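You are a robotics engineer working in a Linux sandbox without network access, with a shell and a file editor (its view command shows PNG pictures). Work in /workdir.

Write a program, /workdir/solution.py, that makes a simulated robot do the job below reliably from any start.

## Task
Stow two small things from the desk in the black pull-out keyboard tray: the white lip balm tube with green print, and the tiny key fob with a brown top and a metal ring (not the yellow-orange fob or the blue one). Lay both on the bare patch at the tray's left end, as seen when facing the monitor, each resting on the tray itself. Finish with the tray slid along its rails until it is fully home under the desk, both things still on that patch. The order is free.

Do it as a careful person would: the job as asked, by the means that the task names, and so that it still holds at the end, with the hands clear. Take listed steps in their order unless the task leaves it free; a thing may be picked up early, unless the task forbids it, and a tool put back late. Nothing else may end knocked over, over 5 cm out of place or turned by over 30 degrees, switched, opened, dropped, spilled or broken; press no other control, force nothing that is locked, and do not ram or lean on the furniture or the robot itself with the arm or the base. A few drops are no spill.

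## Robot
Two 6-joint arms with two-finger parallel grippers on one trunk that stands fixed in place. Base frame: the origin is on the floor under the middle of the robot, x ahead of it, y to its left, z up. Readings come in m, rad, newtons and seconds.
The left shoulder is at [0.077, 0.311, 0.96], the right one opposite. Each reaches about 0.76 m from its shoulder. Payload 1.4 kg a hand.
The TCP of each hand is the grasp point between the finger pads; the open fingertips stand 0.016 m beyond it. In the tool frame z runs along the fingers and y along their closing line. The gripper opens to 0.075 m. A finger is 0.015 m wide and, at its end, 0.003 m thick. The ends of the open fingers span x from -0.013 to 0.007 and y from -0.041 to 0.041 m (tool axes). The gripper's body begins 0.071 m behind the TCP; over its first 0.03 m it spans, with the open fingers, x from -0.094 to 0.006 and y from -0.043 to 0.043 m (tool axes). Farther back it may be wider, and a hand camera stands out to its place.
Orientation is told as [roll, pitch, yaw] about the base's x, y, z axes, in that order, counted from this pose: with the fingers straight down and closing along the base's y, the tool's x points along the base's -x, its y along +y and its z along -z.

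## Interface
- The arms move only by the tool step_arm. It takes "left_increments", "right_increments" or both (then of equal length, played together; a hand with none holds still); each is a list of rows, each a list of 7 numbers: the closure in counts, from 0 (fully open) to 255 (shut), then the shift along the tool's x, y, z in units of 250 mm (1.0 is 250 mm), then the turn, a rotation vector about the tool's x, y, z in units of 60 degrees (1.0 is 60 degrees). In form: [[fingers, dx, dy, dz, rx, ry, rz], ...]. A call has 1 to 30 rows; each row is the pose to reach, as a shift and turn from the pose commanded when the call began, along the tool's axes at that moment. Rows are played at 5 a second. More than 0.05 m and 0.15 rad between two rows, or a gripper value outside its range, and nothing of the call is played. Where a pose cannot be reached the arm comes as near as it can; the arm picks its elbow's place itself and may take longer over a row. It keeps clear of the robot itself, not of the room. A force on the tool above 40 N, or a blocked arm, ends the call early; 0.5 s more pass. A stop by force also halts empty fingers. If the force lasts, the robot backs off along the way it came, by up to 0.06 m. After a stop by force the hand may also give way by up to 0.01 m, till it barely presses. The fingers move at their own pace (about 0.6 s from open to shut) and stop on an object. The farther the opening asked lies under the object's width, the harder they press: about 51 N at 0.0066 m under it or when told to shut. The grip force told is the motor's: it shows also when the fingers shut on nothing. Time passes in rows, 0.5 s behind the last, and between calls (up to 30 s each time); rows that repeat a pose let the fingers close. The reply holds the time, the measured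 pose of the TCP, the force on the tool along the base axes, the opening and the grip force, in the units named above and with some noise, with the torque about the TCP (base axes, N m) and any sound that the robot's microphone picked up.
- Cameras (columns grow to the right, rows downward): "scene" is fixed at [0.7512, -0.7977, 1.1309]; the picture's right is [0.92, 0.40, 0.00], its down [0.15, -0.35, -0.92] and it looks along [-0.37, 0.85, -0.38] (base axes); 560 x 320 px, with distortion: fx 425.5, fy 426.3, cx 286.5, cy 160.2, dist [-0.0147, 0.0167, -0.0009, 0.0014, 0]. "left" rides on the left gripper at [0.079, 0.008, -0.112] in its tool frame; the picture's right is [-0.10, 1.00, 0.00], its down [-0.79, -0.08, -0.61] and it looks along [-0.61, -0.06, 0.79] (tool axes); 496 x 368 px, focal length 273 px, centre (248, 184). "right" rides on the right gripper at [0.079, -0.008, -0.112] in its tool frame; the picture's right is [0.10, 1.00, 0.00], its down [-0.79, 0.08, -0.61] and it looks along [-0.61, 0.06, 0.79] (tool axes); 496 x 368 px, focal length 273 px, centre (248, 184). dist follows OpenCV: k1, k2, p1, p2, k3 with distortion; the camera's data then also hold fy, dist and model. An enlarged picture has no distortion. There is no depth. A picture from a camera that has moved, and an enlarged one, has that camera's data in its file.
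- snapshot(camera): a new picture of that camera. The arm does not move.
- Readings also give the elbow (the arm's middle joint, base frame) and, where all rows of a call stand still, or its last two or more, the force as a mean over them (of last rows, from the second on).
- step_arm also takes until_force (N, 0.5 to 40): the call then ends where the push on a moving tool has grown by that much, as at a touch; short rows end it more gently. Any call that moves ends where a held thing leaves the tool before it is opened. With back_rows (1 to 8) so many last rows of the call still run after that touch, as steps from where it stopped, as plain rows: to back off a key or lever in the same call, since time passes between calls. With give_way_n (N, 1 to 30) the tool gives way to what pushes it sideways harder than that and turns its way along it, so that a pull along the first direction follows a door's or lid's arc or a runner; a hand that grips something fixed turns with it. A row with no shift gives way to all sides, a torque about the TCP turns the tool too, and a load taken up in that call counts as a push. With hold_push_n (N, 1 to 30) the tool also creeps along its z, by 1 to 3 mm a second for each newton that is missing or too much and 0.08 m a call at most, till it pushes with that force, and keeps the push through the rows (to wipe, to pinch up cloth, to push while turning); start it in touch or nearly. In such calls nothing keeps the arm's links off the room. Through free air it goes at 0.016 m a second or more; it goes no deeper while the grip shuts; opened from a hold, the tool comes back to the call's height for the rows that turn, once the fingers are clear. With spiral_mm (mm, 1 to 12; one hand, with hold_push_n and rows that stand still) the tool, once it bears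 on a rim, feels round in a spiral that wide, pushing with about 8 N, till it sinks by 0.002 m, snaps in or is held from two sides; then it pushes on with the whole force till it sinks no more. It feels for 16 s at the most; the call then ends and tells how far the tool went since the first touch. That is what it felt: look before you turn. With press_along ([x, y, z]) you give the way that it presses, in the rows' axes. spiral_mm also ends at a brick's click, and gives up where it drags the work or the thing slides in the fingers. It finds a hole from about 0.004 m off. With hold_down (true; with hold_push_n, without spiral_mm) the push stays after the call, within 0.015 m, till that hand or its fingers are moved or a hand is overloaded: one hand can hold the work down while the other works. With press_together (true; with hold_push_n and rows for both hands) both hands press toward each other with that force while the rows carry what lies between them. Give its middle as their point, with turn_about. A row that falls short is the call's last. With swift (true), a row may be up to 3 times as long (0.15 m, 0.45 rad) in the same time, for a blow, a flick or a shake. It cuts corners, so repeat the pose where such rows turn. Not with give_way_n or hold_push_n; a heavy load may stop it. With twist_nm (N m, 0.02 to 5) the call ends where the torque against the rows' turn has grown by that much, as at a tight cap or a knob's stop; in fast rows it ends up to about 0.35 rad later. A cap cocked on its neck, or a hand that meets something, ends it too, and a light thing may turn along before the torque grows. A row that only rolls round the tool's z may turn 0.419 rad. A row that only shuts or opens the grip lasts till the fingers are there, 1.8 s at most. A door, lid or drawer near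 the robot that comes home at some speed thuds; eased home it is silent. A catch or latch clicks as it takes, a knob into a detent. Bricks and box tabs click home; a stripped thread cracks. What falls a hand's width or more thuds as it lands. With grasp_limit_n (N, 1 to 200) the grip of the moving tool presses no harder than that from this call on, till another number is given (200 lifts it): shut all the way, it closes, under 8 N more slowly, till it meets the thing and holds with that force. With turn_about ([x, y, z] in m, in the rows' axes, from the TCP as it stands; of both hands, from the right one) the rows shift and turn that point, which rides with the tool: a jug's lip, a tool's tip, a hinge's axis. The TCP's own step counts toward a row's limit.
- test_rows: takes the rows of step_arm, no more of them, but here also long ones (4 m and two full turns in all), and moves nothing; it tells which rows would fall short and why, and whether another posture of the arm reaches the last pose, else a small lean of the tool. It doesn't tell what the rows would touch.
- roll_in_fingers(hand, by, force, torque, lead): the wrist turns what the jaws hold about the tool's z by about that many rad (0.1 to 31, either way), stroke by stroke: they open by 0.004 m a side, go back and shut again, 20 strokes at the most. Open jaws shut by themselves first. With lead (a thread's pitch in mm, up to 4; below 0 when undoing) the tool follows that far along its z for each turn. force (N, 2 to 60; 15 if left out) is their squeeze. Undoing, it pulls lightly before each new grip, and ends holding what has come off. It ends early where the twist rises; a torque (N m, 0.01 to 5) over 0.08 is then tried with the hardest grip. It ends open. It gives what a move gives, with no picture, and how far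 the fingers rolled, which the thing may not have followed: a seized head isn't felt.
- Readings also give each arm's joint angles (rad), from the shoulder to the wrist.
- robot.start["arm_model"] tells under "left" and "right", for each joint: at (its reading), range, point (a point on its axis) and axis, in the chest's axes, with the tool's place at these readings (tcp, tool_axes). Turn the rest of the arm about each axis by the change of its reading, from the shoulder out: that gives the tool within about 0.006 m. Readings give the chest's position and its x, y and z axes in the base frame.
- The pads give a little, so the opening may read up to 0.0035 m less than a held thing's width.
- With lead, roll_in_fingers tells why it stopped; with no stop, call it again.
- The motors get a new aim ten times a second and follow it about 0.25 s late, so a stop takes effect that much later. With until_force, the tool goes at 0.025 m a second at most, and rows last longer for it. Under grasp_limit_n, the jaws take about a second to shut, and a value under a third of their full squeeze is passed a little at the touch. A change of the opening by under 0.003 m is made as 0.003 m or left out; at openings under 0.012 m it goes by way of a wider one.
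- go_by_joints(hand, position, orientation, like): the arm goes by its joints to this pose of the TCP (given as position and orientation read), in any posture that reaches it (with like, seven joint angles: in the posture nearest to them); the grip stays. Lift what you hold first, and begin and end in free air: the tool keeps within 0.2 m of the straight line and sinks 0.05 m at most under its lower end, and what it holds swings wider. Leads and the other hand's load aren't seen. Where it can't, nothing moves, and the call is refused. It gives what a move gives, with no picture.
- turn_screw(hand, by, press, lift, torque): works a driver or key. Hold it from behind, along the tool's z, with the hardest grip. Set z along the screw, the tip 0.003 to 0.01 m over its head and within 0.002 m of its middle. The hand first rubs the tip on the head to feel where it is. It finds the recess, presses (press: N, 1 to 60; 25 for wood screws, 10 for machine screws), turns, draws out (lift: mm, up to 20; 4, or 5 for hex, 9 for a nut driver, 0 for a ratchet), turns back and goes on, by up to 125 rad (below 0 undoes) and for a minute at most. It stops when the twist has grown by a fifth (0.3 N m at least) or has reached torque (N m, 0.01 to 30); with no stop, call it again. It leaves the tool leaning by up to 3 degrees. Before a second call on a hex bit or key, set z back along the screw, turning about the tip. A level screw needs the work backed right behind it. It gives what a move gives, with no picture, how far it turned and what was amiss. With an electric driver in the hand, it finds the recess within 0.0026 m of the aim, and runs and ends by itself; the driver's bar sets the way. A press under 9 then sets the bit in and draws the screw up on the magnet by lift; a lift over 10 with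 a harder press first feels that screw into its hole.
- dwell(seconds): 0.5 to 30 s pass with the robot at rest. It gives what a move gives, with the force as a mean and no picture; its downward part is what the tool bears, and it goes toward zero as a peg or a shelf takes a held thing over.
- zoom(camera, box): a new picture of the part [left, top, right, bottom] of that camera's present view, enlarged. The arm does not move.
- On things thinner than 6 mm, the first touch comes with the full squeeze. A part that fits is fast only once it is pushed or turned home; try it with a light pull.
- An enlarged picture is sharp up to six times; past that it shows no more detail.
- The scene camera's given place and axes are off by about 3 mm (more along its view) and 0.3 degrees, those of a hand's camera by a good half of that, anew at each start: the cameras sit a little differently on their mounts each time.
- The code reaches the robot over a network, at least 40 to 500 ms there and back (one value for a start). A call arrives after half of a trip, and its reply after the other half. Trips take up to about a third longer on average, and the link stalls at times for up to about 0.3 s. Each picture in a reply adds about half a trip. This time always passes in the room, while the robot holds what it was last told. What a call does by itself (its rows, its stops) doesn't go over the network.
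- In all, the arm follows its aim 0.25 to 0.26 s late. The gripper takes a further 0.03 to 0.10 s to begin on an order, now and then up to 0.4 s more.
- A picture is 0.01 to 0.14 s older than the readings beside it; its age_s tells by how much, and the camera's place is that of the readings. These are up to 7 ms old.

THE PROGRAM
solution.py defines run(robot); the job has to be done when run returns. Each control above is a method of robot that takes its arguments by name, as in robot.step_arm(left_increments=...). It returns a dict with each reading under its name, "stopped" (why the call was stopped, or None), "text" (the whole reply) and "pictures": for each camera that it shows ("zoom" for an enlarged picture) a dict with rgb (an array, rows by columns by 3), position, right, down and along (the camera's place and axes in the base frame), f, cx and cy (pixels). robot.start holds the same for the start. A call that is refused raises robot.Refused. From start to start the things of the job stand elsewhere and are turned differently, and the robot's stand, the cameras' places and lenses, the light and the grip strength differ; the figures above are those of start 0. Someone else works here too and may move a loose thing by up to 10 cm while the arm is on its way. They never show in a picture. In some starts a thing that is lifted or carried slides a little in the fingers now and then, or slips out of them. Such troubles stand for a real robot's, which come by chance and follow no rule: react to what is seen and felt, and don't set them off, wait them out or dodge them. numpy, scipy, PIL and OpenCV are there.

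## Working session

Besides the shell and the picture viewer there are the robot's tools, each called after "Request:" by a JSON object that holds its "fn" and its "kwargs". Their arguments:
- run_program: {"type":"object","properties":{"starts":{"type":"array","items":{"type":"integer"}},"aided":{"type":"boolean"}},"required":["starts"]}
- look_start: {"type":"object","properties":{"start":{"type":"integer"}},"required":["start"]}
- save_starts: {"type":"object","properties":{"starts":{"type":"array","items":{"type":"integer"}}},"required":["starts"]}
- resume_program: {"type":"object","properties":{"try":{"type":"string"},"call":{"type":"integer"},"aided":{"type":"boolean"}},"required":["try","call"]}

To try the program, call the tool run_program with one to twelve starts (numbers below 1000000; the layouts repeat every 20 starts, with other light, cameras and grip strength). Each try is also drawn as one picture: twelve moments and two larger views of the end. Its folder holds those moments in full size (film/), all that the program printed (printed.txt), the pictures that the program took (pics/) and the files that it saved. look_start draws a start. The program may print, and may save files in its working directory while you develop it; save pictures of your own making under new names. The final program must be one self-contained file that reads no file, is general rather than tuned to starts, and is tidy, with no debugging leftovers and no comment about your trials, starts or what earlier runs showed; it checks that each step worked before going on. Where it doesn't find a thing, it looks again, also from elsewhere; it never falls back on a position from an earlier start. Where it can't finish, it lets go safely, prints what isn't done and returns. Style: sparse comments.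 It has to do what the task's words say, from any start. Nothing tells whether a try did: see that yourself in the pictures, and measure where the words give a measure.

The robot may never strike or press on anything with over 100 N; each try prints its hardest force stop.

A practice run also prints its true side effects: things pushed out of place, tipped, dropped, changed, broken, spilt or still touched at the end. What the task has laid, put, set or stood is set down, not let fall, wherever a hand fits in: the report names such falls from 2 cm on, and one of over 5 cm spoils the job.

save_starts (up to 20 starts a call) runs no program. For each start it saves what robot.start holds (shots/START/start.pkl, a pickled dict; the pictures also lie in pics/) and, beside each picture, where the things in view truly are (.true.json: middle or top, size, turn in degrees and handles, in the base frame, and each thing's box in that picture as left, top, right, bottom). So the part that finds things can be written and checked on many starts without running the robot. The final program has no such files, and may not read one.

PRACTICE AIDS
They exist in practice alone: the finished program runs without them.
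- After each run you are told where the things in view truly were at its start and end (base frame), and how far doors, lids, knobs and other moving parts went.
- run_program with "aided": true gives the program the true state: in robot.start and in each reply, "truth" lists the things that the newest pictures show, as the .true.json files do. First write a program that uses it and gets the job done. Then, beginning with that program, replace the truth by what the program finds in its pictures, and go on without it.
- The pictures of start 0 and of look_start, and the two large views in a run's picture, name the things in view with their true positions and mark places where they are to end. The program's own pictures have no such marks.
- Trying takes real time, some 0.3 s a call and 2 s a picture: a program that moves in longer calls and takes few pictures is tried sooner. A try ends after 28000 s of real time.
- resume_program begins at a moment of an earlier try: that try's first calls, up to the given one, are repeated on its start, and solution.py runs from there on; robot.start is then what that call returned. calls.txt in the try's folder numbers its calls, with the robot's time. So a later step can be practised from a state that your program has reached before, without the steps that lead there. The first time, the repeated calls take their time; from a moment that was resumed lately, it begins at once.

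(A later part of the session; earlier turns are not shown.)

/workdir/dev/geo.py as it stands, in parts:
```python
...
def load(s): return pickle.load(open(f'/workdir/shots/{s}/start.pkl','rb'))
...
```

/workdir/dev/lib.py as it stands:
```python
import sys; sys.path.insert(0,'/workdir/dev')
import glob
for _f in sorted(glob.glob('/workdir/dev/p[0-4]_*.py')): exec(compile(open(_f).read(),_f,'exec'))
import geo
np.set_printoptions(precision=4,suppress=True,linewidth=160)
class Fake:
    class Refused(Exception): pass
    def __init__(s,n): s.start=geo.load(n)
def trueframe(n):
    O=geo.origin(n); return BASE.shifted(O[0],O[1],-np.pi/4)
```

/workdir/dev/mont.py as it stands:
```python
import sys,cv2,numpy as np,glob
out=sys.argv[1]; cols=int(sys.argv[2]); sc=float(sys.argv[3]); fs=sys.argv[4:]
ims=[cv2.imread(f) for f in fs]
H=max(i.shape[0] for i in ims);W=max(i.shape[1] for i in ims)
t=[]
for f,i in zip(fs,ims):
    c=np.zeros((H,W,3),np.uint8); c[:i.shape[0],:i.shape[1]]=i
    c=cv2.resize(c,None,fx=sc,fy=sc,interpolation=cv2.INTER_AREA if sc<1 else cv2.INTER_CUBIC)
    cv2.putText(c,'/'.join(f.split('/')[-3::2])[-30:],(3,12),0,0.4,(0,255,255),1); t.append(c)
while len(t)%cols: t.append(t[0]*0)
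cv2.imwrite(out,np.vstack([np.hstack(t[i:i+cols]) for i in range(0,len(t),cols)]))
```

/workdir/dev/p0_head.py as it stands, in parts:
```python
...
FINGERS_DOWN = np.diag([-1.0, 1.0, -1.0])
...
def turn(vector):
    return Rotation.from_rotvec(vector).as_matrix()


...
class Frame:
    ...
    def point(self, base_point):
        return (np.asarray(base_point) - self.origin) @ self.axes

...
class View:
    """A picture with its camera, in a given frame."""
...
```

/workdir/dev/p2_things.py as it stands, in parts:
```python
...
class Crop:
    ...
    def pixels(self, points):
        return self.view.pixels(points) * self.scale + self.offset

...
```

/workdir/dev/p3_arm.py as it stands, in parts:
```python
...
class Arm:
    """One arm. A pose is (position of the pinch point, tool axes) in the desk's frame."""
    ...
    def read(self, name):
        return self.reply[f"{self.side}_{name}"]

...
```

```bash
cd /workdir; for s in 0 5 19; do echo == $s; grep -v "^  push" runs/007_start$s/trace.txt | head -32 | cut -c1-200 | grep -v "travel\|set_opening(0.042"; done
```

```text
== 0
find_tray [ 0.0117 -0.0206] (0.9478859305381775, np.float64(-0.04527381147203743), np.float64(-0.1416033129036735), np.float64(0.03490658503988659))
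[4 t15.4] locate_tray() -> None cpu1.6
[7 t20.5] spot(key fob, view) -> S(-0.3555 0.1491 16 lv0.7070 sc0.88) |fob [-0.3626  0.1693  0.72  ] yaw 12 tilt 3 |balm [-0.1721  0.1496  0.715 ] yaw 92 tilt 90
[7 t20.5] spot(lip balm, view) -> S(-0.1661 0.1454 93 lv0.7070 sc1.00) |fob [-0.3626  0.1693  0.72  ] yaw 12 tilt 3 |balm [-0.1721  0.1496  0.715 ] yaw 92 tilt 90
[9 t24.8] spot(key fob, view) -> S(-0.3563 0.1667 8 lv0.7070 sc0.91) |fob [-0.3626  0.1693  0.72  ] yaw 12 tilt 3 |balm [-0.1721  0.1496  0.715 ] yaw 92 tilt 90
[11 t26.4] spot(key fob, view) -> S(-0.3574 0.1669 16 lv0.7070 sc0.89) |fob [-0.3626  0.1693  0.72  ] yaw 12 tilt 3 |balm [-0.1721  0.1496  0.715 ] yaw 92 tilt 90
[11 t26.4] hover(key fob, S(-0.3555 0.1491 16 lv0.7070 sc0.88)) -> S(-0.3574 0.1669 16 lv0.7070 sc0.89)
[12 t28.0] settle([-0.3574  0.1669  0.739 ](16,20,-0), 0.003) -> True @[-0.356   0.1664  0.7394](15,20,0) d[-1.  0. -2.] F[-3. -2.  3.] w0.042
[13 t29.2] settle([-0.3574  0.1669  0.721 ](16,20,-0)) -> True @[-0.3563  0.1682  0.7215](16,20,0) d[-2. -1. -2.] F[0. 0. 2.] w0.042
[17 t32.4] touch_down(0.702) -> True @[-0.356   0.1681  0.717 ](16,20,0) d[-3. -1. -4.] F[-0.  1.  2.] w0.042 |fob [-0.3626  0.1693  0.72  ] yaw 12 tilt 3 |balm [-0.1721  0.1496  0.715 ] yaw 92 tilt 9
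[21 t35.2] settle([-0.3628  0.1667  0.724 ](16,20,-0)) -> True @[-0.3636  0.1661  0.7237](15,20,-0) d[2. 2. 3.] F[-1. -1. -3.] w0.042
[28 t40.8] touch_down(0.7049535623350359) -> True @[-0.3625  0.1666  0.7162](15,20,-0) d[ 1.  2. -5.] F[-3. -2. 10.] w0.042 |fob [-0.3626  0.1693  0.72  ] yaw 12 tilt 3 |balm [-0.1721  0.1496  0.715 ]
[29 t40.8] straddle(key fob, S(-0.3574 0.1669 16 lv0.7070 sc0.89)) -> S(-0.3610 0.1667 17 lv0.7092 sc0.64) |fob [-0.3626  0.1693  0.72  ] yaw 12 tilt 3 |balm [-0.1721  0.1496  0.715 ] yaw 92 tilt 90
[30 t43.4] set_opening(0.0) -> True @[-0.3608  0.1612  0.7157](16,20,1) d[-1.  7. -4.] F[-3. -3.  9.] w0.0144 |fob [-0.3612  0.1637  0.72  ] yaw 14 tilt 3 |balm [-0.1721  0.1496  0.715 ] yaw 92 tilt 9
[30 t43.4] plan_place(key fob) -> [ 0.0121 -0.0362  0.575 ](-20,36,-0) cpu4.1
[31 t49.2] settle([-0.3608  0.1612  0.757 ](16,20,1), 0.008) -> True @[-0.3627  0.1645  0.7497](16,20,0) d[1. 4. 3.] F[ 2.  1. -4.] w0.0144
[37 t62.1] settle([ 0.0121 -0.0362  0.582 ](-20,36,-0)) -> False @[ 0.0168 -0.0365  0.5883](-20,37,-0) d[-20.   1. -28.] F[-9.  1.  9.] w0.0142
[37 t62.1] carry([ 0.0121 -0.0362  0.575 ](-20,36,-0)) -> False
[37 t62.1] settle([ 0.0168 -0.0365  0.586 ](-20,37,-0), 0.004) -> True @[ 0.0168 -0.0365  0.5883](-20,37,-0) d[-20.   1. -28.] F[-9.  1.  9.] w0.0142
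[40 t64.5] touch_down(0.563) -> True @[ 0.019  -0.0367  0.5883](-20,37,-0) d[-22.   1. -31.] F[3. 0. 4.] w0.0142 |fob [ 0.0151 -0.0249  0.582 ] yaw -21 tilt 10
[42 t68.3] let_go() -> None |fob [ 0.0159 -0.0256  0.581 ] yaw -22 tilt 3
[46 t78.6] spot(key fob, view) -> None |fob [ 0.0216 -0.0397  0.573 ] yaw -22 tilt 3 |balm [-0.1721  0.1496  0.715 ] yaw 92 tilt 90
== 5
find_tray [ 0.0266 -0.04  ] (0.822338342666626, np.float64(-0.030378137214862856), np.float64(-0.16095342816141475), np.float64(-0.03490658503988659))
find_tray [ 0.005 -0.005] (0.9324855804443359, np.float64(-0.052000000000000005), np.float64(-0.126), np.float64(0.0))
[5 t10.7] locate_tray() -> None
[8 t16.1] spot(key fob, view) -> S(-0.2213 0.1501 145 lv0.7070 sc0.86) |fob [-0.2491  0.1603  0.72  ] yaw 144 tilt 3 |balm [-0.1917  0.1642  0.715 ] yaw 92 tilt 90
[8 t16.1] spot(lip balm, view) -> S(-0.1602 0.1583 90 lv0.7070 sc0.95) |fob [-0.2491  0.1603  0.72  ] yaw 144 tilt 3 |balm [-0.1917  0.1642  0.715 ] yaw 92 tilt 90
[11 t24.3] spot(key fob, view) -> S(-0.2268 0.1562 141 lv0.7070 sc0.88) |fob [-0.2491  0.1603  0.72  ] yaw 144 tilt 3 |balm [-0.1917  0.1642  0.715 ] yaw 92 tilt 90
[13 t26.1] spot(key fob, view) -> S(-0.2307 0.1542 140 lv0.7070 sc0.85) |fob [-0.2491  0.1603  0.72  ] yaw 144 tilt 3 |balm [-0.1917  0.1642  0.715 ] yaw 92 tilt 90
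[13 t26.1] hover(key fob, S(-0.2213 0.1501 145 lv0.7070 sc0.86)) -> S(-0.2307 0.1542 140 lv0.7070 sc0.85)
[14 t27.9] settle([-0.2307  0.1542  0.739 ](-40,20,0), 0.003) -> True @[-0.2302  0.1544  0.7384](-40,20,0) d[-4. -1. -5.] F[-2. -2.  2.] w0.0421
[15 t29.1] settle([-0.2307  0.1542  0.721 ](-40,20,0)) -> True @[-0.231   0.1545  0.7218](-40,20,0) d[-3. -1. -6.] F[-1. -0.  3.] w0.0421
[18 t31.8] touch_down(0.702) -> True @[-0.2313  0.1543  0.7209](-40,20,-0) d[-3. -1. -8.] F[-3. -1.  4.] w0.0418 |fob [-0.2491  0.1603  0.72  ] yaw 144 tilt 3 |balm [-0.1917  0.1642  0.715 ] yaw 92 ti
[22 t35.0] settle([-0.2406  0.157   0.7279](-40,20,0)) -> True @[-0.2422  0.1561  0.7267](-40,20,0) d[3. 2. 6.] F[ 1. -1. -2.] w0.0421
[31 t42.8] touch_down(0.7089448068543366) -> True @[-0.2362  0.1591  0.7209](-40,21,-1) d[-3. -1. -9.] F[-1.  0.  6.] w0.0418 |fob [-0.2491  0.1603  0.72  ] yaw 144 tilt 3 |balm [-0.1917  0.1642  0.71
[32 t42.8] straddle(key fob, S(-0.2307 0.1542 140 lv0.7070 sc0.85)) -> S(-0.2403 0.1567 137 lv0.7139 sc0.80) |fob [-0.2491  0.1603  0.72  ] yaw 144 tilt 3 |balm [-0.1917  0.1642  0.715 ] yaw 92 tilt 9
[33 t46.0] set_opening(0.0) -> True @[-0.2316  0.1616  0.7203](-41,21,-2) d[-7. -4. -8.] F[ 1. -0.  3.] w0.0146 |fob [-0.2407  0.1674  0.72  ] yaw 142 tilt 4 |balm [-0.1917  0.1642  0.715 ] yaw 92 til
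[33 t46.0] plan_place(key fob) -> [0.0062 0.0189 0.575 ](-0,40,-8) cpu5.6
[35 t54.6] settle([-0.2316  0.1616  0.757 ](-41,21,-2), 0.008) -> True @[-0.2331  0.1612  0.7562](-41,21,-2) d[5. 1. 8.] F[ 0. -1. -4.] w0.0146
[40 t65.9] settle([0.0062 0.0189 0.582 ](-0,40,-8)) -> False @[0.0178 0.0183 0.5978](0,42,-8) d[-28.   2. -41.] F[1. 1. 7.] w0.014
[40 t65.9] carry([0.0062 0.0189 0.575 ](-0,40,-8)) -> False
[40 t65.9] settle([0.0178 0.0183 0.586 ](0,42,-8), 0.004) -> False @[0.0178 0.0183 0.5978](0,42,-8) d[-28.   2. -41.] F[1. 1. 7.] w0.014
[45 t70.4] touch_down(0.563) -> True @[0.023  0.0189 0.594 ](0,43,-8) d[-33.   2. -46.] F[ 8. -0.  5.] w0.014 |fob [0.0065 0.0437 0.582 ] yaw -175 tilt 7
   !! 46 ['left hand out of reach, approached as far as the arm can: row 1 (row 1: the arm is stretched; short by 0.0 m and 0.087 rad)']
[47 t73.9] let_go() -> None |fob [0.01  0.043 0.581] yaw 178 tilt 3
== 19
find_tray [ 0.0052 -0.0129] (0.9525635242462158, np.float64(-0.05177388024053336), np.float64(-0.13391075800484667), np.float64(0.017453292519943295))
[5 t17.9] locate_tray() -> None cpu1.6
[8 t23.2] spot(key fob, view) -> S(-0.3428 0.1829 -90 lv0.7070 sc0.83) |fob [-0.356   0.1926  0.72  ] yaw -96 tilt 3 |balm [-0.1736  0.1496  0.715 ] yaw 91 tilt 90
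[8 t23.2] spot(lip balm, view) -> S(-0.1585 0.1532 92 lv0.7070 sc0.96) |fob [-0.356   0.1926  0.72  ] yaw -96 tilt 3 |balm [-0.1736  0.1496  0.715 ] yaw 91 tilt 90
[10 t26.5] spot(key fob, view) -> S(-0.3499 0.1969 -98 lv0.7070 sc0.94) |fob [-0.356   0.1926  0.72  ] yaw -96 tilt 3 |balm [-0.1736  0.1496  0.715 ] yaw 91 tilt 90
[12 t28.0] spot(key fob, view) -> S(-0.3509 0.1954 -92 lv0.7070 sc0.92) |fob [-0.356   0.1926  0.72  ] yaw -96 tilt 3 |balm [-0.1736  0.1496  0.715 ] yaw 91 tilt 90
[12 t28.0] hover(key fob, S(-0.3428 0.1829 -90 lv0.7070 sc0.83)) -> S(-0.3509 0.1954 -92 lv0.7070 sc0.92)
[13 t29.6] settle([-0.3509  0.1954  0.739 ](88,20,-0), 0.003) -> True @[-0.3517  0.1936  0.7388](88,19,-0) d[-2.  1. -2.] F[-1.  0.  2.] w0.0421
[14 t30.8] settle([-0.3509  0.1954  0.721 ](88,20,-0)) -> True @[-0.3508  0.1956  0.7225](88,20,0) d[-2.  1. -3.] F[-0. -1.  2.] w0.0421
[19 t34.8] touch_down(0.702) -> True @[-0.3503  0.1963  0.7165](89,20,0) d[-2.  0. -6.] F[-2. -1. 10.] w0.0418 |fob [-0.356   0.1926  0.72  ] yaw -96 tilt 3 |balm [-0.1736  0.1496  0.715 ] yaw 91 tilt
[22 t36.7] settle([-0.3526  0.1898  0.7235](88,20,-0)) -> True @[-0.3507  0.1917  0.7239](89,20,0) d[-2.  0.  1.] F[ 1.  2. -2.] w0.0421
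[28 t41.9] touch_down(0.7044536609328789) -> True @[-0.3506  0.1914  0.7169](89,20,0) d[-2.  0. -4.] F[-1.  1.  7.] w0.0418 |fob [-0.356   0.1926  0.72  ] yaw -96 tilt 3 |balm [-0.1736  0.1496  0.715 
[29 t41.9] straddle(key fob, S(-0.3509 0.1954 -92 lv0.7070 sc0.92)) -> S(-0.3517 0.1888 -96 lv0.7099 sc0.89) |fob [-0.356   0.1926  0.72  ] yaw -96 tilt 3 |balm [-0.1736  0.1496  0.715 ] yaw 91 tilt 9
[30 t44.9] set_opening(0.0) -> True @[-0.3465  0.1924  0.7168](89,21,1) d[-6. -1. -4.] F[-1. -0.  4.] w0.0143 |fob [-0.3496  0.1932  0.72  ] yaw -93 tilt 4 |balm [-0.1736  0.1496  0.715 ] yaw 91 tilt 
[30 t44.9] plan_place(key fob) -> [ 0.0262 -0.0019  0.575 ](0,32,-0) cpu1.9
[32 t49.6] settle([-0.3465  0.1924  0.757 ](89,21,1), 0.008) -> True @[-0.345   0.1935  0.7575](89,21,1) d[2. 2. 2.] F[ 5.  2. -4.] w0.0143
[38 t63.6] settle([ 0.0262 -0.0019  0.582 ](0,32,-0)) -> False @[ 0.0339 -0.0028  0.588 ](0,33,0) d[-20.   1. -30.] F[ 6. -1.  5.] w0.0143
[38 t63.6] carry([ 0.0262 -0.0019  0.575 ](0,32,-0)) -> False
[38 t63.6] settle([ 0.0339 -0.0028  0.586 ](0,33,0), 0.004) -> True @[ 0.0339 -0.0028  0.588 ](0,33,0) d[-20.   1. -30.] F[ 6. -1.  5.] w0.0143
[41 t65.9] touch_down(0.563) -> True @[ 0.0362 -0.0032  0.5874](0,34,0) d[-22.   1. -32.] F[-0. -0.  8.] w0.014 |fob [0.0279 0.0127 0.581 ] yaw 179 tilt 3
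[43 t70.0] let_go() -> None |fob [0.0222 0.0155 0.581 ] yaw -169 tilt 3
[47 t80.2] spot(key fob, view) -> None |fob [0.0095 0.0255 0.573 ] yaw -169 tilt 3 |balm [-0.1736  0.1496  0.715 ] yaw 91 tilt 90
```

```bash
cd /workdir; for s in 1 2 3 11; do echo == $s; grep "^  push\|find_tray" runs/007_start$s/trace.txt | cut -c1-120; done
```

```text
== 1
find_tray [ 0.012 -0.025] (0.9533065557479858, np.float64(-0.045), np.float64(-0.146), np.float64(0.0))
  push [70] @[ 0.0616 -0.1598  0.5582](90,48,-0) d[-2. -0. -2.] F[0. 0. 3.] tray 0.24
  push [71] @[ 0.0601 -0.1601  0.5559](90,48,0) d[-2. -0. -2.] F[1. 1. 3.] tray 0.24
  push [72] @[ 0.0598 -0.1488  0.5568](91,49,1) d[-1. -1. -3.] F[ 0. -1.  2.] tray 0.24
  push [73] @[ 0.0587 -0.1405  0.5557](91,49,0) d[-0.  0. -2.] F[ 1. -1.  1.] tray 0.24
  push [74] @[ 0.0582 -0.1304  0.555 ](91,49,0) d[ 0.  0. -1.] F[ 1. -1.  1.] tray 0.24
  push [75] @[ 0.0594 -0.12    0.5544](91,48,0) d[-1. -0. -1.] F[ 0. -1.  1.] tray 0.24
  push [76] @[ 0.0602 -0.1114  0.5556](90,50,0) d[-2.  1. -2.] F[ 1. -2.  4.] tray 0.24
  push [77] @[ 0.0598 -0.1108  0.5534](89,50,-1) d[-1. 11.  0.] F[-0. -6.  5.] tray 0.24
  push [78] @[ 0.0582 -0.1088  0.546 ](88,50,-2) d[ 0. 19.  8.] F[ 1. -7.  8.] tray 0.2399
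  push [79] @[ 0.0565 -0.1011  0.535 ](83,50,-4) d[ 2. 41. 19.] F[  1. -17.  15.] tray 0.2354
  push [80] @[ 0.0567 -0.0709  0.5304](83,54,-6) d[ 2. 41. 23.] F[  2. -16.  11.] tray 0.2078
  push [81] @[ 0.0571 -0.0403  0.5254](83,59,-6) d[ 1. 40. 28.] F[ -0. -17.  12.] tray 0.1807
  push [82] @[ 0.0571 -0.0098  0.5224](82,64,-7) d[ 1. 40. 31.] F[  1. -17.  12.] tray 0.1539
  push [83] @[0.0556 0.0091 0.5018](80,65,-9) d[ 3. 51. 52.] F[  1. -17.   8.] tray 0.1454
  push [84] @[0.055  0.0422 0.499 ](79,71,-11) d[ 3. 48. 55.] F[ -1. -18.   9.] tray 0.1193
  push [85] @[0.0549 0.077  0.5005](79,73,-11) d[ 3. 43. 53.] F[ -2. -19.   8.] tray 0.0869
  push [86] @[0.0548 0.0886 0.5006](80,74,-10) d[ 4. 41. 53.] F[ -2. -19.  10.] tray 0.0758
  push [87] @[0.0542 0.0993 0.5001](80,73,-10) d[ 4. 40. 54.] F[ -6. -24.  17.] tray 0.0645
  push [88] @[0.0519 0.1004 0.4934](78,70,-13) d[0. 0. 0.] F[-1. -1.  1.] tray 0.0561
  push [89] @[0.0559 0.0654 0.5516](90,76,-0) d[4. 4. 4.] F[ 0.  3. -5.] tray 0.0561
  push [90] @[ 0.0564 -0.0612  0.5531](90,58,0) d[4. 1. 3.] F[-0.  1. -4.] tray 0.0561
== 2
find_tray [-0.0061 -0.0079] (0.743890643119812, np.float64(-0.06313870542243662), np.float64(-0.12889406712262744), np.f
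  push [77] @[ 0.2011 -0.1602  0.5583](90,48,0) d[-1.  0. -2.] F[ 1. -0.  6.] tray 0.24
  push [78] @[ 0.2004 -0.1606  0.5553](90,48,0) d[-1.  1. -2.] F[-1. -0.  5.] tray 0.24
  push [79] @[ 0.201  -0.15    0.5559](90,49,0) d[-2.  0. -2.] F[ 1. -1.  3.] tray 0.24
  push [80] @[ 0.2008 -0.1399  0.5566](90,49,0) d[-2.  0. -3.] F[ 0. -1.  2.] tray 0.24
  push [81] @[ 0.2002 -0.1307  0.5569](90,49,-0) d[-1.  1. -3.] F[-0. -1.  4.] tray 0.24
  push [82] @[ 0.1998 -0.1201  0.5571](90,49,-0) d[-1.  0. -3.] F[ 1. -1.  3.] tray 0.24
  push [83] @[ 0.199  -0.1177  0.5543](88,49,-1) d[-0.  8. -1.] F[-0. -6.  6.] tray 0.24
  push [84] @[ 0.1981 -0.117   0.5499](86,49,-2) d[ 1. 17.  4.] F[-0. -8.  7.] tray 0.2398
  push [85] @[ 0.1974 -0.1134  0.5468](85,49,-3) d[ 2. 24.  7.] F[  1. -11.  10.] tray 0.2388
  push [86] @[ 0.1969 -0.1045  0.5464](83,51,-4) d[ 2. 25.  7.] F[ -1. -12.  11.] tray 0.2305
  push [87] @[ 0.1967 -0.0744  0.5438](82,56,-6) d[ 2. 25. 10.] F[ -1. -11.   8.] tray 0.2019
  push [88] @[ 0.1965 -0.0445  0.5406](81,61,-7) d[ 2. 25. 13.] F[ -1. -12.   9.] tray 0.1744
  push [89] @[ 0.196  -0.0136  0.5388](80,66,-9) d[ 3. 24. 15.] F[ -1. -11.   5.] tray 0.1461
  push [90] @[0.1961 0.0157 0.5364](77,71,-12) d[ 3. 24. 17.] F[ -0. -10.   7.] tray 0.1198
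  push [91] @[0.1968 0.0452 0.5333](75,75,-14) d[ 2. 25. 20.] F[ -1. -11.   7.] tray 0.0948
  push [92] @[0.1983 0.0747 0.5298](67,80,-21) d[ 1. 26. 24.] F[ -1. -13.   7.] tray 0.0711
  push [93] @[0.1982 0.0847 0.5301](69,81,-20) d[ 1. 25. 24.] F[ -2. -13.   7.] tray 0.0615
  push [94] @[0.1984 0.0943 0.5295](70,81,-19) d[ 0. 26. 24.] F[ -3. -15.  10.] tray 0.0526
  push [95] @[0.1983 0.1049 0.5292](71,81,-19) d[ 1. 25. 25.] F[ -2. -14.   7.] tray 0.0428
  push [96] @[0.1991 0.1083 0.5286](71,81,-19) d[-0. 26. 25.] F[ -2. -13.   7.] tray 0.0399
  push [97] @[0.1991 0.1118 0.5284](71,81,-18) d[-0. 26. 25.] F[ -2. -14.   7.] tray 0.0366
  push [98] @[0.1991 0.1171 0.5283](71,81,-18) d[-0. 25. 25.] F[  0. -11.   3.] tray 0.032
  push [99] @[0.1994 0.1205 0.5276](71,81,-18) d[-0. 26. 26.] F[ -1. -12.   6.] tray 0.029
  push [100] @[0.1993 0.1239 0.5243](70,80,-19) d[-0. 26. 29.] F[ -1. -11.   4.] tray 0.0275
  push [101] @[0.1992 0.1259 0.5211](69,79,-19) d[-0. 28. 33.] F[ -4. -15.  12.] tray 0.0273
  push [102] @[0.1991 0.1279 0.5189](69,79,-20) d[-0. 30. 35.] F[ -3. -11.   5.] tray 0.0271
  push [103] @[0.1993 0.1302 0.5162](69,79,-20) d[-0. 32. 37.] F[ -3. -14.   6.] tray 0.0266
  push [104] @[0.1991 0.1337 0.5145](68,78,-20) d[-0. 33. 39.] F[ -1. -14.   6.] tray 0.0243
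  push [105] @[0.1986 0.1384 0.5141](67,78,-21) d[ 0. 32. 40.] F[ -3. -15.  10.] tray 0.0191
  push [106] @[0.1979 0.1441 0.5135](66,76,-23) d[ 1. 30. 40.] F[ -6. -18.  16.] tray 0.0127
  push [107] @[0.1973 0.1484 0.5127](66,75,-23) d[ 2. 30. 41.] F[ -7. -21.  19.] tray 0.0077
  push [108] @[0.1974 0.1493 0.5127](66,75,-23) d[ 2. 33. 41.] F[ -7. -19.  18.] tray 0.0066
  push [109] @[0.1972 0.1514 0.5125](66,75,-23) d[ 2. 35. 41.] F[ -8. -21.  20.] tray 0.0045
  push [110] @[0.1928 0.1122 0.548 ](79,83,-11) d[7. 9. 8.] F[-1. -0.  1.] tray 0.0045
  push [111] @[ 0.1942 -0.0652  0.5545](89,57,-1) d[6. 5. 1.] F[-0.  1. -4.] tray 0.0045
== 3
find_tray [-0.0102 -0.0128] (0.8459700345993042, np.float64(-0.0672253582352486), np.float64(-0.13382349597266024), np.f
  push [78] @[ 0.0415 -0.161   0.5581](90,48,-0) d[-1.  1. -2.] F[ 1. -0.  3.] tray 0.24
  push [79] @[ 0.0405 -0.1604  0.5558](90,48,-0) d[-2.  1. -2.] F[1. 1. 2.] tray 0.24
  push [80] @[ 0.0407 -0.1482  0.5559](91,49,1) d[-2. -1. -2.] F[ 0. -1. -1.] tray 0.24
  push [81] @[ 0.0374 -0.1405  0.554 ](91,48,0) d[ 1.  2. -0.] F[ 1. -1. -0.] tray 0.24
  push [82] @[ 0.0368 -0.1333  0.5516](90,48,0) d[2. 4. 2.] F[-1. -2. -2.] tray 0.24
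  push [83] @[ 0.0363 -0.1243  0.5506](90,48,-0) d[2. 5. 3.] F[-1. -1. -2.] tray 0.24
  push [84] @[ 0.0371 -0.1196  0.5506](90,48,-1) d[ 1. 11.  3.] F[-1. -5.  5.] tray 0.24
  push [85] @[ 0.0369 -0.1193  0.5475](88,48,-1) d[ 2. 20.  6.] F[ 0. -8.  8.] tray 0.24
  push [86] @[ 0.0359 -0.1168  0.5423](87,48,-2) d[ 3. 28. 12.] F[ 1. -9. 10.] tray 0.2398
  push [87] @[ 0.035  -0.1154  0.5381](86,48,-3) d[ 4. 36. 16.] F[  0. -14.  12.] tray 0.2391
  push [88] @[ 0.035  -0.1083  0.536 ](85,49,-3) d[ 4. 39. 18.] F[ -0. -13.  17.] tray 0.2325
  push [89] @[ 0.0351 -0.0784  0.5314](85,53,-4) d[ 3. 39. 22.] F[ -1. -15.  13.] tray 0.2042
  push [90] @[ 0.0354 -0.0479  0.5275](85,58,-4) d[ 3. 39. 26.] F[ -2. -15.  13.] tray 0.1758
  push [91] @[ 0.0358 -0.0164  0.5243](84,62,-5) d[ 3. 37. 30.] F[ -1. -14.  10.] tray 0.147
  push [92] @[0.0365 0.0161 0.5202](83,67,-6) d[ 2. 35. 34.] F[ -0. -15.   9.] tray 0.1188
  push [93] @[0.0374 0.0459 0.5174](83,72,-7) d[ 1. 35. 36.] F[  0. -15.   9.] tray 0.0931
  push [94] @[0.0381 0.0765 0.5144](82,75,-7) d[ 0. 35. 39.] F[ -4. -20.  15.] tray 0.0667
  push [95] @[0.0373 0.0849 0.5073](82,74,-8) d[ 1. 36. 47.] F[ -2. -15.   6.] tray 0.062
  push [96] @[0.0369 0.0897 0.4993](81,73,-8) d[ 2. 41. 55.] F[ -1. -16.   7.] tray 0.0613
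  push [97] @[0.0366 0.0955 0.4939](81,72,-9) d[ 2. 46. 60.] F[ -0. -17.   7.] tray 0.0581
  push [98] @[0.0362 0.0991 0.4936](81,72,-9) d[ 2. 46. 60.] F[ -1. -17.   7.] tray 0.0549
  push [99] @[0.0364 0.1037 0.4932](81,72,-9) d[ 2. 45. 61.] F[ -1. -17.   7.] tray 0.0505
  push [100] @[0.0364 0.1052 0.4931](81,72,-9) d[ 2. 48. 61.] F[ -1. -17.   7.] tray 0.0491
  push [101] @[0.0364 0.1072 0.4929](81,72,-8) d[ 2. 50. 61.] F[ -1. -17.   6.] tray 0.0471
  push [102] @[0.0362 0.1081 0.4928](81,71,-8) d[ 2. 53. 61.] F[ -1. -18.   6.] tray 0.0459
  push [103] @[0.0364 0.109  0.4928](81,71,-9) d[ 2. 56. 61.] F[ -1. -16.   4.] tray 0.0448
  push [104] @[0.0364 0.1104 0.4924](81,71,-8) d[ 2. 59. 61.] F[ -0. -15.   2.] tray 0.0436
  push [105] @[0.0365 0.1104 0.4924](81,71,-8) d[ 2. 63. 61.] F[  0. -15.   2.] tray 0.0436
  push [106] @[0.0362 0.1125 0.4924](81,70,-8) d[ 2. 65. 62.] F[ -1. -16.   4.] tray 0.0404
  push [107] @[0.036  0.1139 0.4919](81,70,-8) d[ 2. 67. 62.] F[ -1. -17.   5.] tray 0.039
  push [108] @[0.036  0.1158 0.4922](81,69,-8) d[ 2. 69. 62.] F[ -0. -14.   0.] tray 0.0369
  push [109] @[0.036  0.1158 0.4922](81,69,-8) d[ 2. 73. 62.] F[  1. -13.   1.] tray 0.0369
  push [110] @[0.0361 0.1166 0.492 ](81,69,-8) d[ 2. 76. 62.] F[ -1. -20.   8.] tray 0.0358
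  push [111] @[0.0324 0.0598 0.5606](87,77,-2) d[ 8. 27. -5.] F[-1.  2. -3.] tray 0.0358
  push [112] @[ 0.0329 -0.0847  0.5702](90,56,-0) d[  7.  25. -14.] F[-1. -1. -5.] tray 0.0358
== 11
find_tray [-0.0022 -0.0161] (0.8842660188674927, np.float64(-0.059158513304376624), np.float64(-0.13713508042480202), np
  push [82] @[ 0.0407 -0.1591  0.5587](90,48,0) d[-1. -1. -3.] F[0. 1. 5.] tray 0.24
  push [83] @[ 0.0393 -0.1613  0.5549](90,48,-0) d[-0.  0. -2.] F[-2. -0.  0.] tray 0.24
  push [84] @[ 0.039  -0.1533  0.5528](90,48,-0) d[0. 2. 1.] F[-2. -2. -4.] tray 0.24
  push [85] @[ 0.0372 -0.1448  0.5501](90,48,-1) d[2. 4. 3.] F[-1. -2. -4.] tray 0.24
  push [86] @[ 0.0375 -0.1345  0.5494](90,48,-0) d[2. 4. 4.] F[-1. -2. -3.] tray 0.24
  push [87] @[ 0.0377 -0.1255  0.5503](90,48,-1) d[2. 5. 3.] F[-1. -1. -2.] tray 0.24
  push [88] @[ 0.0383 -0.1116  0.5532](91,49,0) d[1. 1. 0.] F[ 1. -1. -1.] tray 0.24
  push [89] @[ 0.0385 -0.1094  0.5508](90,50,-1) d[1. 9. 2.] F[ 0. -4.  5.] tray 0.24
  push [90] @[ 0.0357 -0.1066  0.5387](86,50,-3) d[ 4. 36. 15.] F[  1. -13.  14.] tray 0.2398
  push [91] @[ 0.0357 -0.0944  0.5258](84,52,-4) d[ 4. 54. 28.] F[  1. -20.  18.] tray 0.2307
  push [92] @[ 0.031  -0.0749  0.5079](83,54,-6) d[ 8. 64. 45.] F[  2. -20.  15.] tray 0.2154
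  push [93] @[ 0.0294 -0.0449  0.4993](82,59,-8) d[10. 64. 54.] F[  1. -19.  12.] tray 0.1917
  push [94] @[ 0.03   -0.0078  0.5014](82,66,-9) d[ 9. 57. 52.] F[  1. -20.  11.] tray 0.1609
  push [95] @[0.0325 0.0259 0.4994](82,72,-9) d[ 7. 53. 54.] F[ -0. -22.  15.] tray 0.134
  push [96] @[0.0349 0.0569 0.4973](81,76,-9) d[ 4. 52. 56.] F[ -1. -22.  12.] tray 0.1087
  push [97] @[0.0362 0.0927 0.4938](82,75,-8) d[ 3. 46. 59.] F[ -4. -25.  16.] tray 0.0729
  push [98] @[0.0348 0.095  0.4866](81,73,-9) d[0. 0. 0.] F[ 1.  4. -6.] tray 0.063
  push [99] @[0.0369 0.0611 0.5532](88,78,-1) d[3. 2. 3.] F[-1.  2. -4.] tray 0.063
  push [100] @[ 0.0384 -0.059   0.5556](90,58,0) d[ 2. -1.  0.] F[-1.  1. -1.] tray 0.063
```

```bash
cd /workdir; cat > /tmp/e.py <<'E'
exec(open('/workdir/dev/lib.py').read())
import pickle
from scipy.optimize import least_squares
def corners(t):
    c=np.array(t['centre'])
    return c
for s in (0,1,2,3,5,11,16,19):
    L=pickle.load(open(f'runs/007_start{s}/log.pkl','rb'))
    F=trueframe(s)
    print('==',s)
    k=0
    for i,(name,kw,r,fr) in enumerate(L):
        if name!='snapshot': continue
        pic=r['pictures']['left']; v=View(pic,F)
        pts=[];px=[]
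        for t in r['truth']:
            if 'box' in t and 'centre' in t:
                b=np.array(t['box'],float)
                if max(b[2]-b[0],b[3]-b[1])<45 and b[0]>1 and b[1]>1 and b[2]<494 and b[3]<366:
                    pts.append(F.point(t['centre'])); px.append([(b[0]+b[2])/2-0.5,(b[1]+b[3])/2-0.5])
        if len(pts)<5: continue
        pts=np.array(pts);px=np.array(px)
        a=Arm(Fake(s),'left',F); a.reply=r; p,R=a.pose
        p0,A0=v.position.copy(),v.axes.copy()
        def f(x):
            Q=turn(x[3:]); v.position=p+x[:3]+Q@(p0-p); v.axes=Q@A0
            return np.r_[(v.pixels(pts)-px).ravel(),x[:3]/0.02]
        o=least_squares(f,np.zeros(6),loss='soft_l1'); J=o.jac; sd=np.sqrt(np.diag(np.linalg.inv(J.T@J)))
        h=Rotation.from_matrix(R@FINGERS_DOWN).as_euler('ZYX',degrees=True)*[1,-1,-1]
        print(i,p.round(2),h.round(0),len(pts),'dp',(o.x[:3]*1000).round(0),'sd',(sd[:3]*1000).round(0),'rot',np.degrees(o.x[3:]).round(1),'tool',np.degrees(R.T@o.x[3:]).round(1),'rms',np.sqrt(np.mean(o.fun**2)).round(1))
        k+=1
        if k>4: break
E
python /tmp/e.py; python dev/mont.py v/m.png 3 1 runs/004_start4/pics/001_zoom.png runs/004_start4/pics/006_right.png runs/004_start4/pics/038_right.png runs/007_start{5,16,0}/pics/00[4-6]_left.png
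```

```text
== 0
== 1
== 2
== 3
== 5
== 11
== 16
== 19
```

View /workdir/v/m.png

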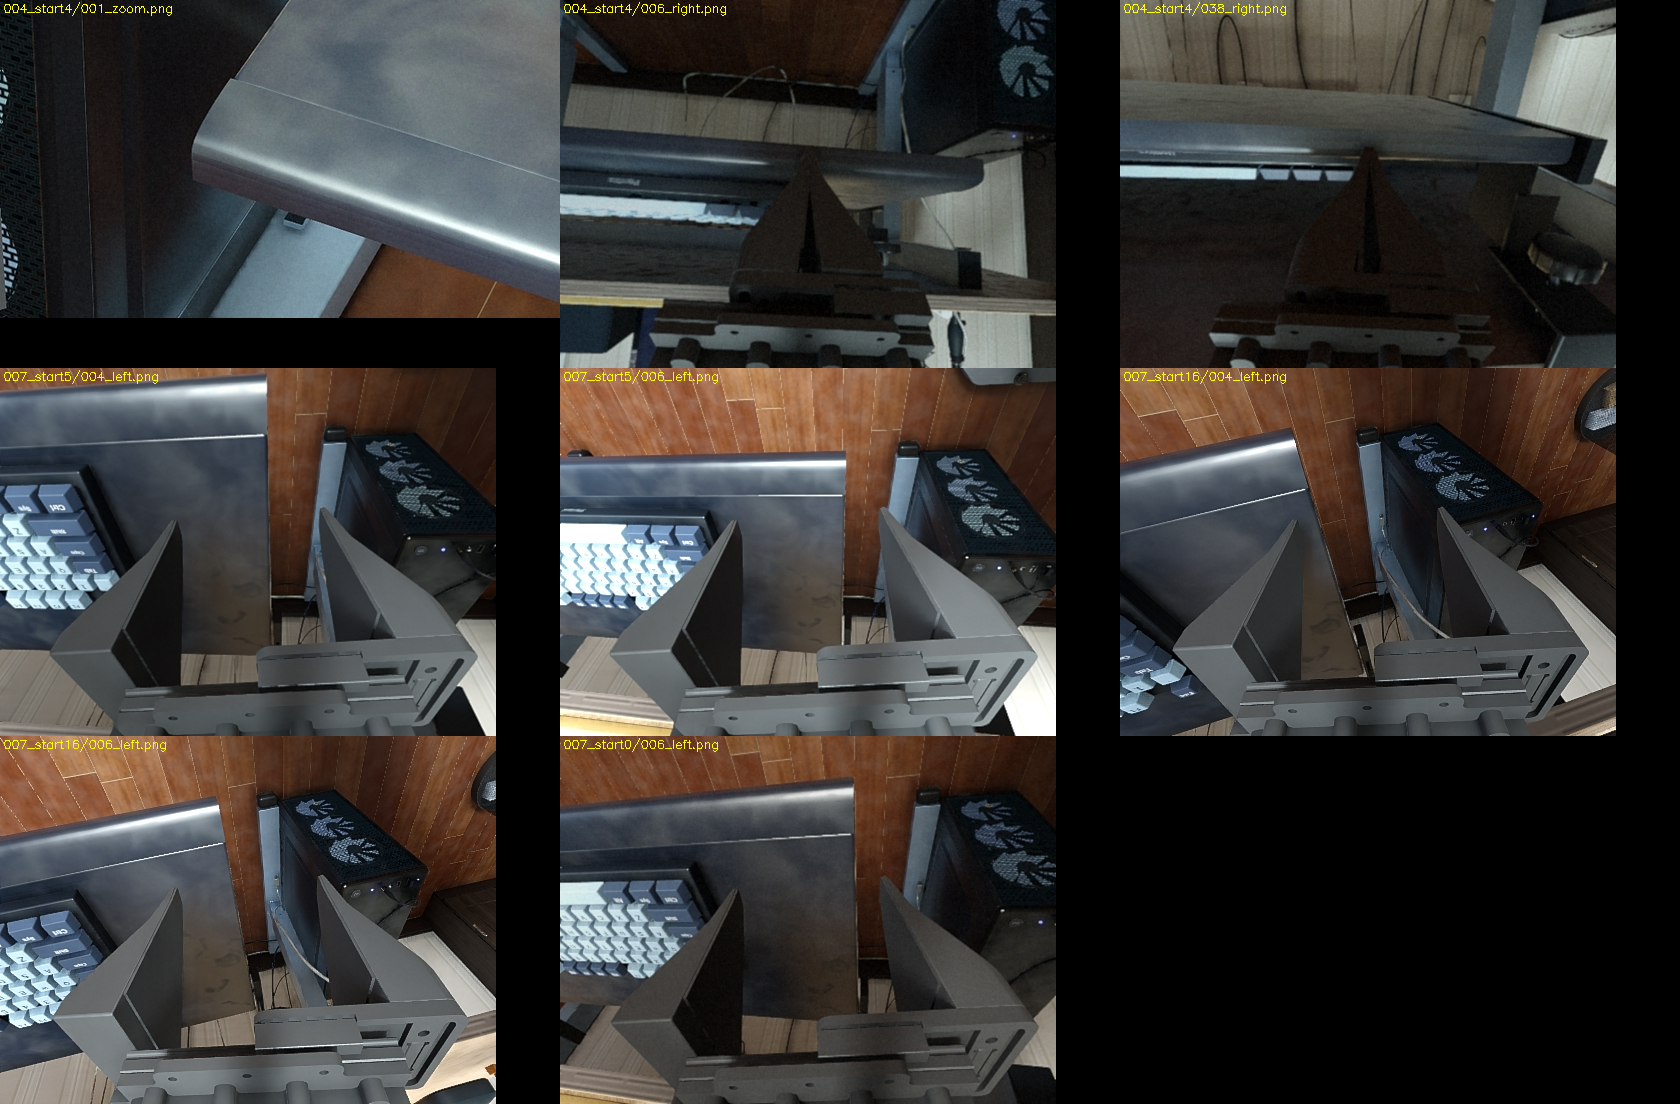

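```bash
cd /workdir; python - <<'E'
import pickle
L=pickle.load(open('runs/007_start5/log.pkl','rb'))
for i,(name,kw,r,fr) in enumerate(L[:10]):
    if name=='snapshot':
        print(i,list(r.keys()),type(r['truth']),len(r['truth'])); print(r['truth'][:4]); print({k:v for k,v in r['pictures']['left'].items() if k!='rgb'}); break
E
ls runs/007_start5 runs/007_start5/pics | head -30; cat runs/007_start5/pics/004_left.json
```

```text
3 ['stopped', 'text', 'taken', 'truth', 'pictures'] <class 'list'> 16
[{'name': 'lip balm', 'centre': [0.467, 0.099, 0.715], 'size': [0.016, 0.016, 0.06], 'yaw': -45.0, 'tilt': 90, 'foot_top_z': [0.705, 0.725]}, {'name': 'keyboard tray', 'top': [0.487, -0.119, 0.568], 'size': [0.104, 0.18], 'yaw': -45.0}, {'name': 'brown key fob', 'centre': [0.429, 0.144, 0.712], 'size': [0.038, 0.035, 0.012], 'yaw': -171.0, 'tilt': 3, 'foot_top_z': [0.705, 0.719]}, {'name': 'keyboard tray', 'centre': [0.714, -0.284, 0.558], 'handles': [[0.409, -0.199, 0.558]], 'moves': 'slides', 'axis': [-0.71, -0.71, 0.0], 'now': 0.24, 'shut_open': [0.0, 0.24]}]
{'position': array([ 0.3119, -0.2   ,  0.7531]), 'right': array([-0.6154,  0.7691, -0.1725]), 'down': array([0.4932, 0.5464, 0.677 ]), 'along': array([ 0.6149,  0.3316, -0.7156]), 'f': 272.8, 'cx': 248.0, 'cy': 184.0, 'age_s': 0.029}
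runs/007_start5:
calls.txt
film
film.png
log.pkl
pics
printed.txt
solution.py
trace.txt

runs/007_start5/pics:
000_left.json
000_left.png
000_right.json
000_right.png
000_scene.json
000_scene.png
004_left.json
004_left.png
006_left.json
006_left.png
010_left.json
010_left.png
014_zoom.json
014_zoom.png
016_zoom.json
016_zoom.png
023_zoom.json
023_zoom.png
038_zoom.json
{"position": [0.3119, -0.2, 0.7531], "right": [-0.6154, 0.7691, -0.1725], "down": [0.4932, 0.5464, 0.677], "along": [0.6149, 0.3316, -0.7156], "f": 272.8, "cx": 248.0, "cy": 184.0, "age_s": 0.029}
```

```bash
cd /workdir; grep -v "^  push" runs/007_start16/trace.txt | head -24 | cut -c1-170; python dev/mont.py v/m.png 3 1 $(ls runs/007_start16/pics/*.png | sed -n 6,11p) runs/007_start16/film/*0[123]*.png; ls runs/007_start16/film
```

```text
[1 t4.8] travel([ 0.0723 -0.4094  0.97  ](44,-0,-0)) -> True @[ 0.0715 -0.4108  0.9702](44,-0,0) d[ 1.  1. -0.] F[ 0.  2. -1.] w0.075
[2 t10.7] travel([-0.03  -0.105  0.635](90,5,-0)) -> True @[-0.0221 -0.1037  0.6442](90,5,1) d[-8. -1. -9.] F[-4.  0.  1.] w0.075
find_tray None (0.3598611056804657, np.float64(-0.10907934218031877), np.float64(-0.12509171334104321), np.float64(-0.017453292519943295))
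[4 t12.7] travel([-0.04 -0.13  0.68](90,5,-0)) -> True @[-0.0498 -0.1278  0.6689](90,5,-2) d[10. -2. 11.] F[ 5. -1. -1.] w0.075
find_tray [ 0.016  -0.0285] (0.9300838112831116, np.float64(-0.04099705219034104), np.float64(-0.14945884153301625), np.float64(0.03490658503988659))
[6 t14.7] travel([-0.03  -0.105  0.635](90,5,5)) -> True @[-0.0259 -0.1037  0.6426](91,5,6) d[-4. -1. -8.] F[-4.  1.  2.] w0.075
find_tray [0.01   0.0003] (0.8983892202377319, np.float64(-0.047006091729809046), np.float64(-0.12065100503297499), np.float64(0.03490658503988659))
[7 t14.7] locate_tray() -> None
[8 t16.6] set_opening(0.042) -> True @[-0.0385 -0.1038  0.6404](90,5,6) d[-1. -2. -5.] F[-8.  1.  3.] w0.042 |fob [-0.4038  0.305   0.712 ] yaw 162 tilt 3
[9 t20.7] travel([-0.2   0.04  0.85](70,15,-0)) -> True @[-0.1965  0.0373  0.8479](70,15,0) d[-4.  3.  2.] F[ 3.  0. -0.] w0.042
[10 t20.7] spot(key fob, view) -> S(-0.1964 0.0754 -177 lv0.7070 sc0.75) |fob [-0.3976  0.2901  0.72  ] yaw 162 tilt 3 |balm [-0.1985  0.169   0.715 ] yaw 90 tilt 90
[10 t20.7] spot(lip balm, view) -> S(-0.1708 0.1619 92 lv0.7070 sc0.99) |fob [-0.3976  0.2901  0.72  ] yaw 162 tilt 3 |balm [-0.1985  0.169   0.715 ] yaw 90 tilt 90
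[11 t26.2] travel([-0.1964  0.0754  0.794 ](3,20,-0)) -> True @[-0.194   0.0761  0.7998](4,21,-0) d[-2. -1. -6.] F[ 0. -0.  3.] w0.042
[12 t26.2] spot(key fob, view) -> None |fob [-0.3976  0.2901  0.72  ] yaw 162 tilt 3 |balm [-0.1985  0.169   0.715 ] yaw 90 tilt 90
[13 t26.2] spot(key fob, view) -> None |fob [-0.4038  0.305   0.712 ] yaw 162 tilt 3 |balm [-0.1985  0.169   0.715 ] yaw 90 tilt 90
[13 t26.2] hover(key fob, S(-0.1964 0.0754 -177 lv0.7070 sc0.75)) -> None
[14 t29.1] let_go() -> None |fob [-0.4038  0.305   0.712 ] yaw 162 tilt 3 |balm [-0.1985  0.169   0.715 ] yaw 90 tilt 90
[15 t30.3] set_opening(0.042) -> True @[-0.2008  0.0749  0.8362](4,19,-0) d[4. 1. 8.] F[ 0.  0. -2.] w0.042 |fob [-0.4038  0.305   0.712 ] yaw 162 tilt 3 |balm [-0.1985  
[16 t35.2] travel([-0.2   0.04  0.85](70,15,-0)) -> True @[-0.2003  0.0398  0.8525](70,15,0) d[ 0.  0. -3.] F[-2.  1.  1.] w0.042
[17 t35.2] spot(key fob, view) -> S(-0.3588 0.2375 -176 lv0.7070 sc0.73) |fob [-0.3976  0.2901  0.72  ] yaw 162 tilt 3 |balm [-0.1985  0.169   0.715 ] yaw 90 tilt 90
[18 t40.8] travel([-0.3588  0.2375  0.794 ](4,-8,-0)) -> True @[-0.3574  0.2353  0.7965](4,-7,-0) d[-1.  2. -2.] F[-1. -2.  0.] w0.042
[19 t40.8] spot(key fob, view) -> S(-0.3927 0.2951 164 lv0.7070 sc0.92) |fob [-0.3976  0.2901  0.72  ] yaw 162 tilt 3 |balm [-0.1985  0.169   0.715 ] yaw 90 tilt 90
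[21 t49.8] travel([-0.3927  0.2951  0.794 ](-16,40,-0)) -> True @[-0.3922  0.2932  0.7952](-17,40,-1) d[-1.  2. -1.] F[-0. -7.  1.] w0.042 cpu1.4
[22 t49.8] spot(key fob, view) -> S(-0.3968 0.3079 69 lv0.7070 sc0.83) |fob [-0.3976  0.2901  0.72  ] yaw 162 tilt 3 |balm [-0.1985  0.169   0.715 ] yaw 90 tilt 90
00_0s.png
01_26s.png
02_41s.png
03_63s.png
04_85s.png
05_108s.png
06_122s.png
07_145s.png
08_172s.png
09_209s.png
10_238s.png
11_274s.png
```

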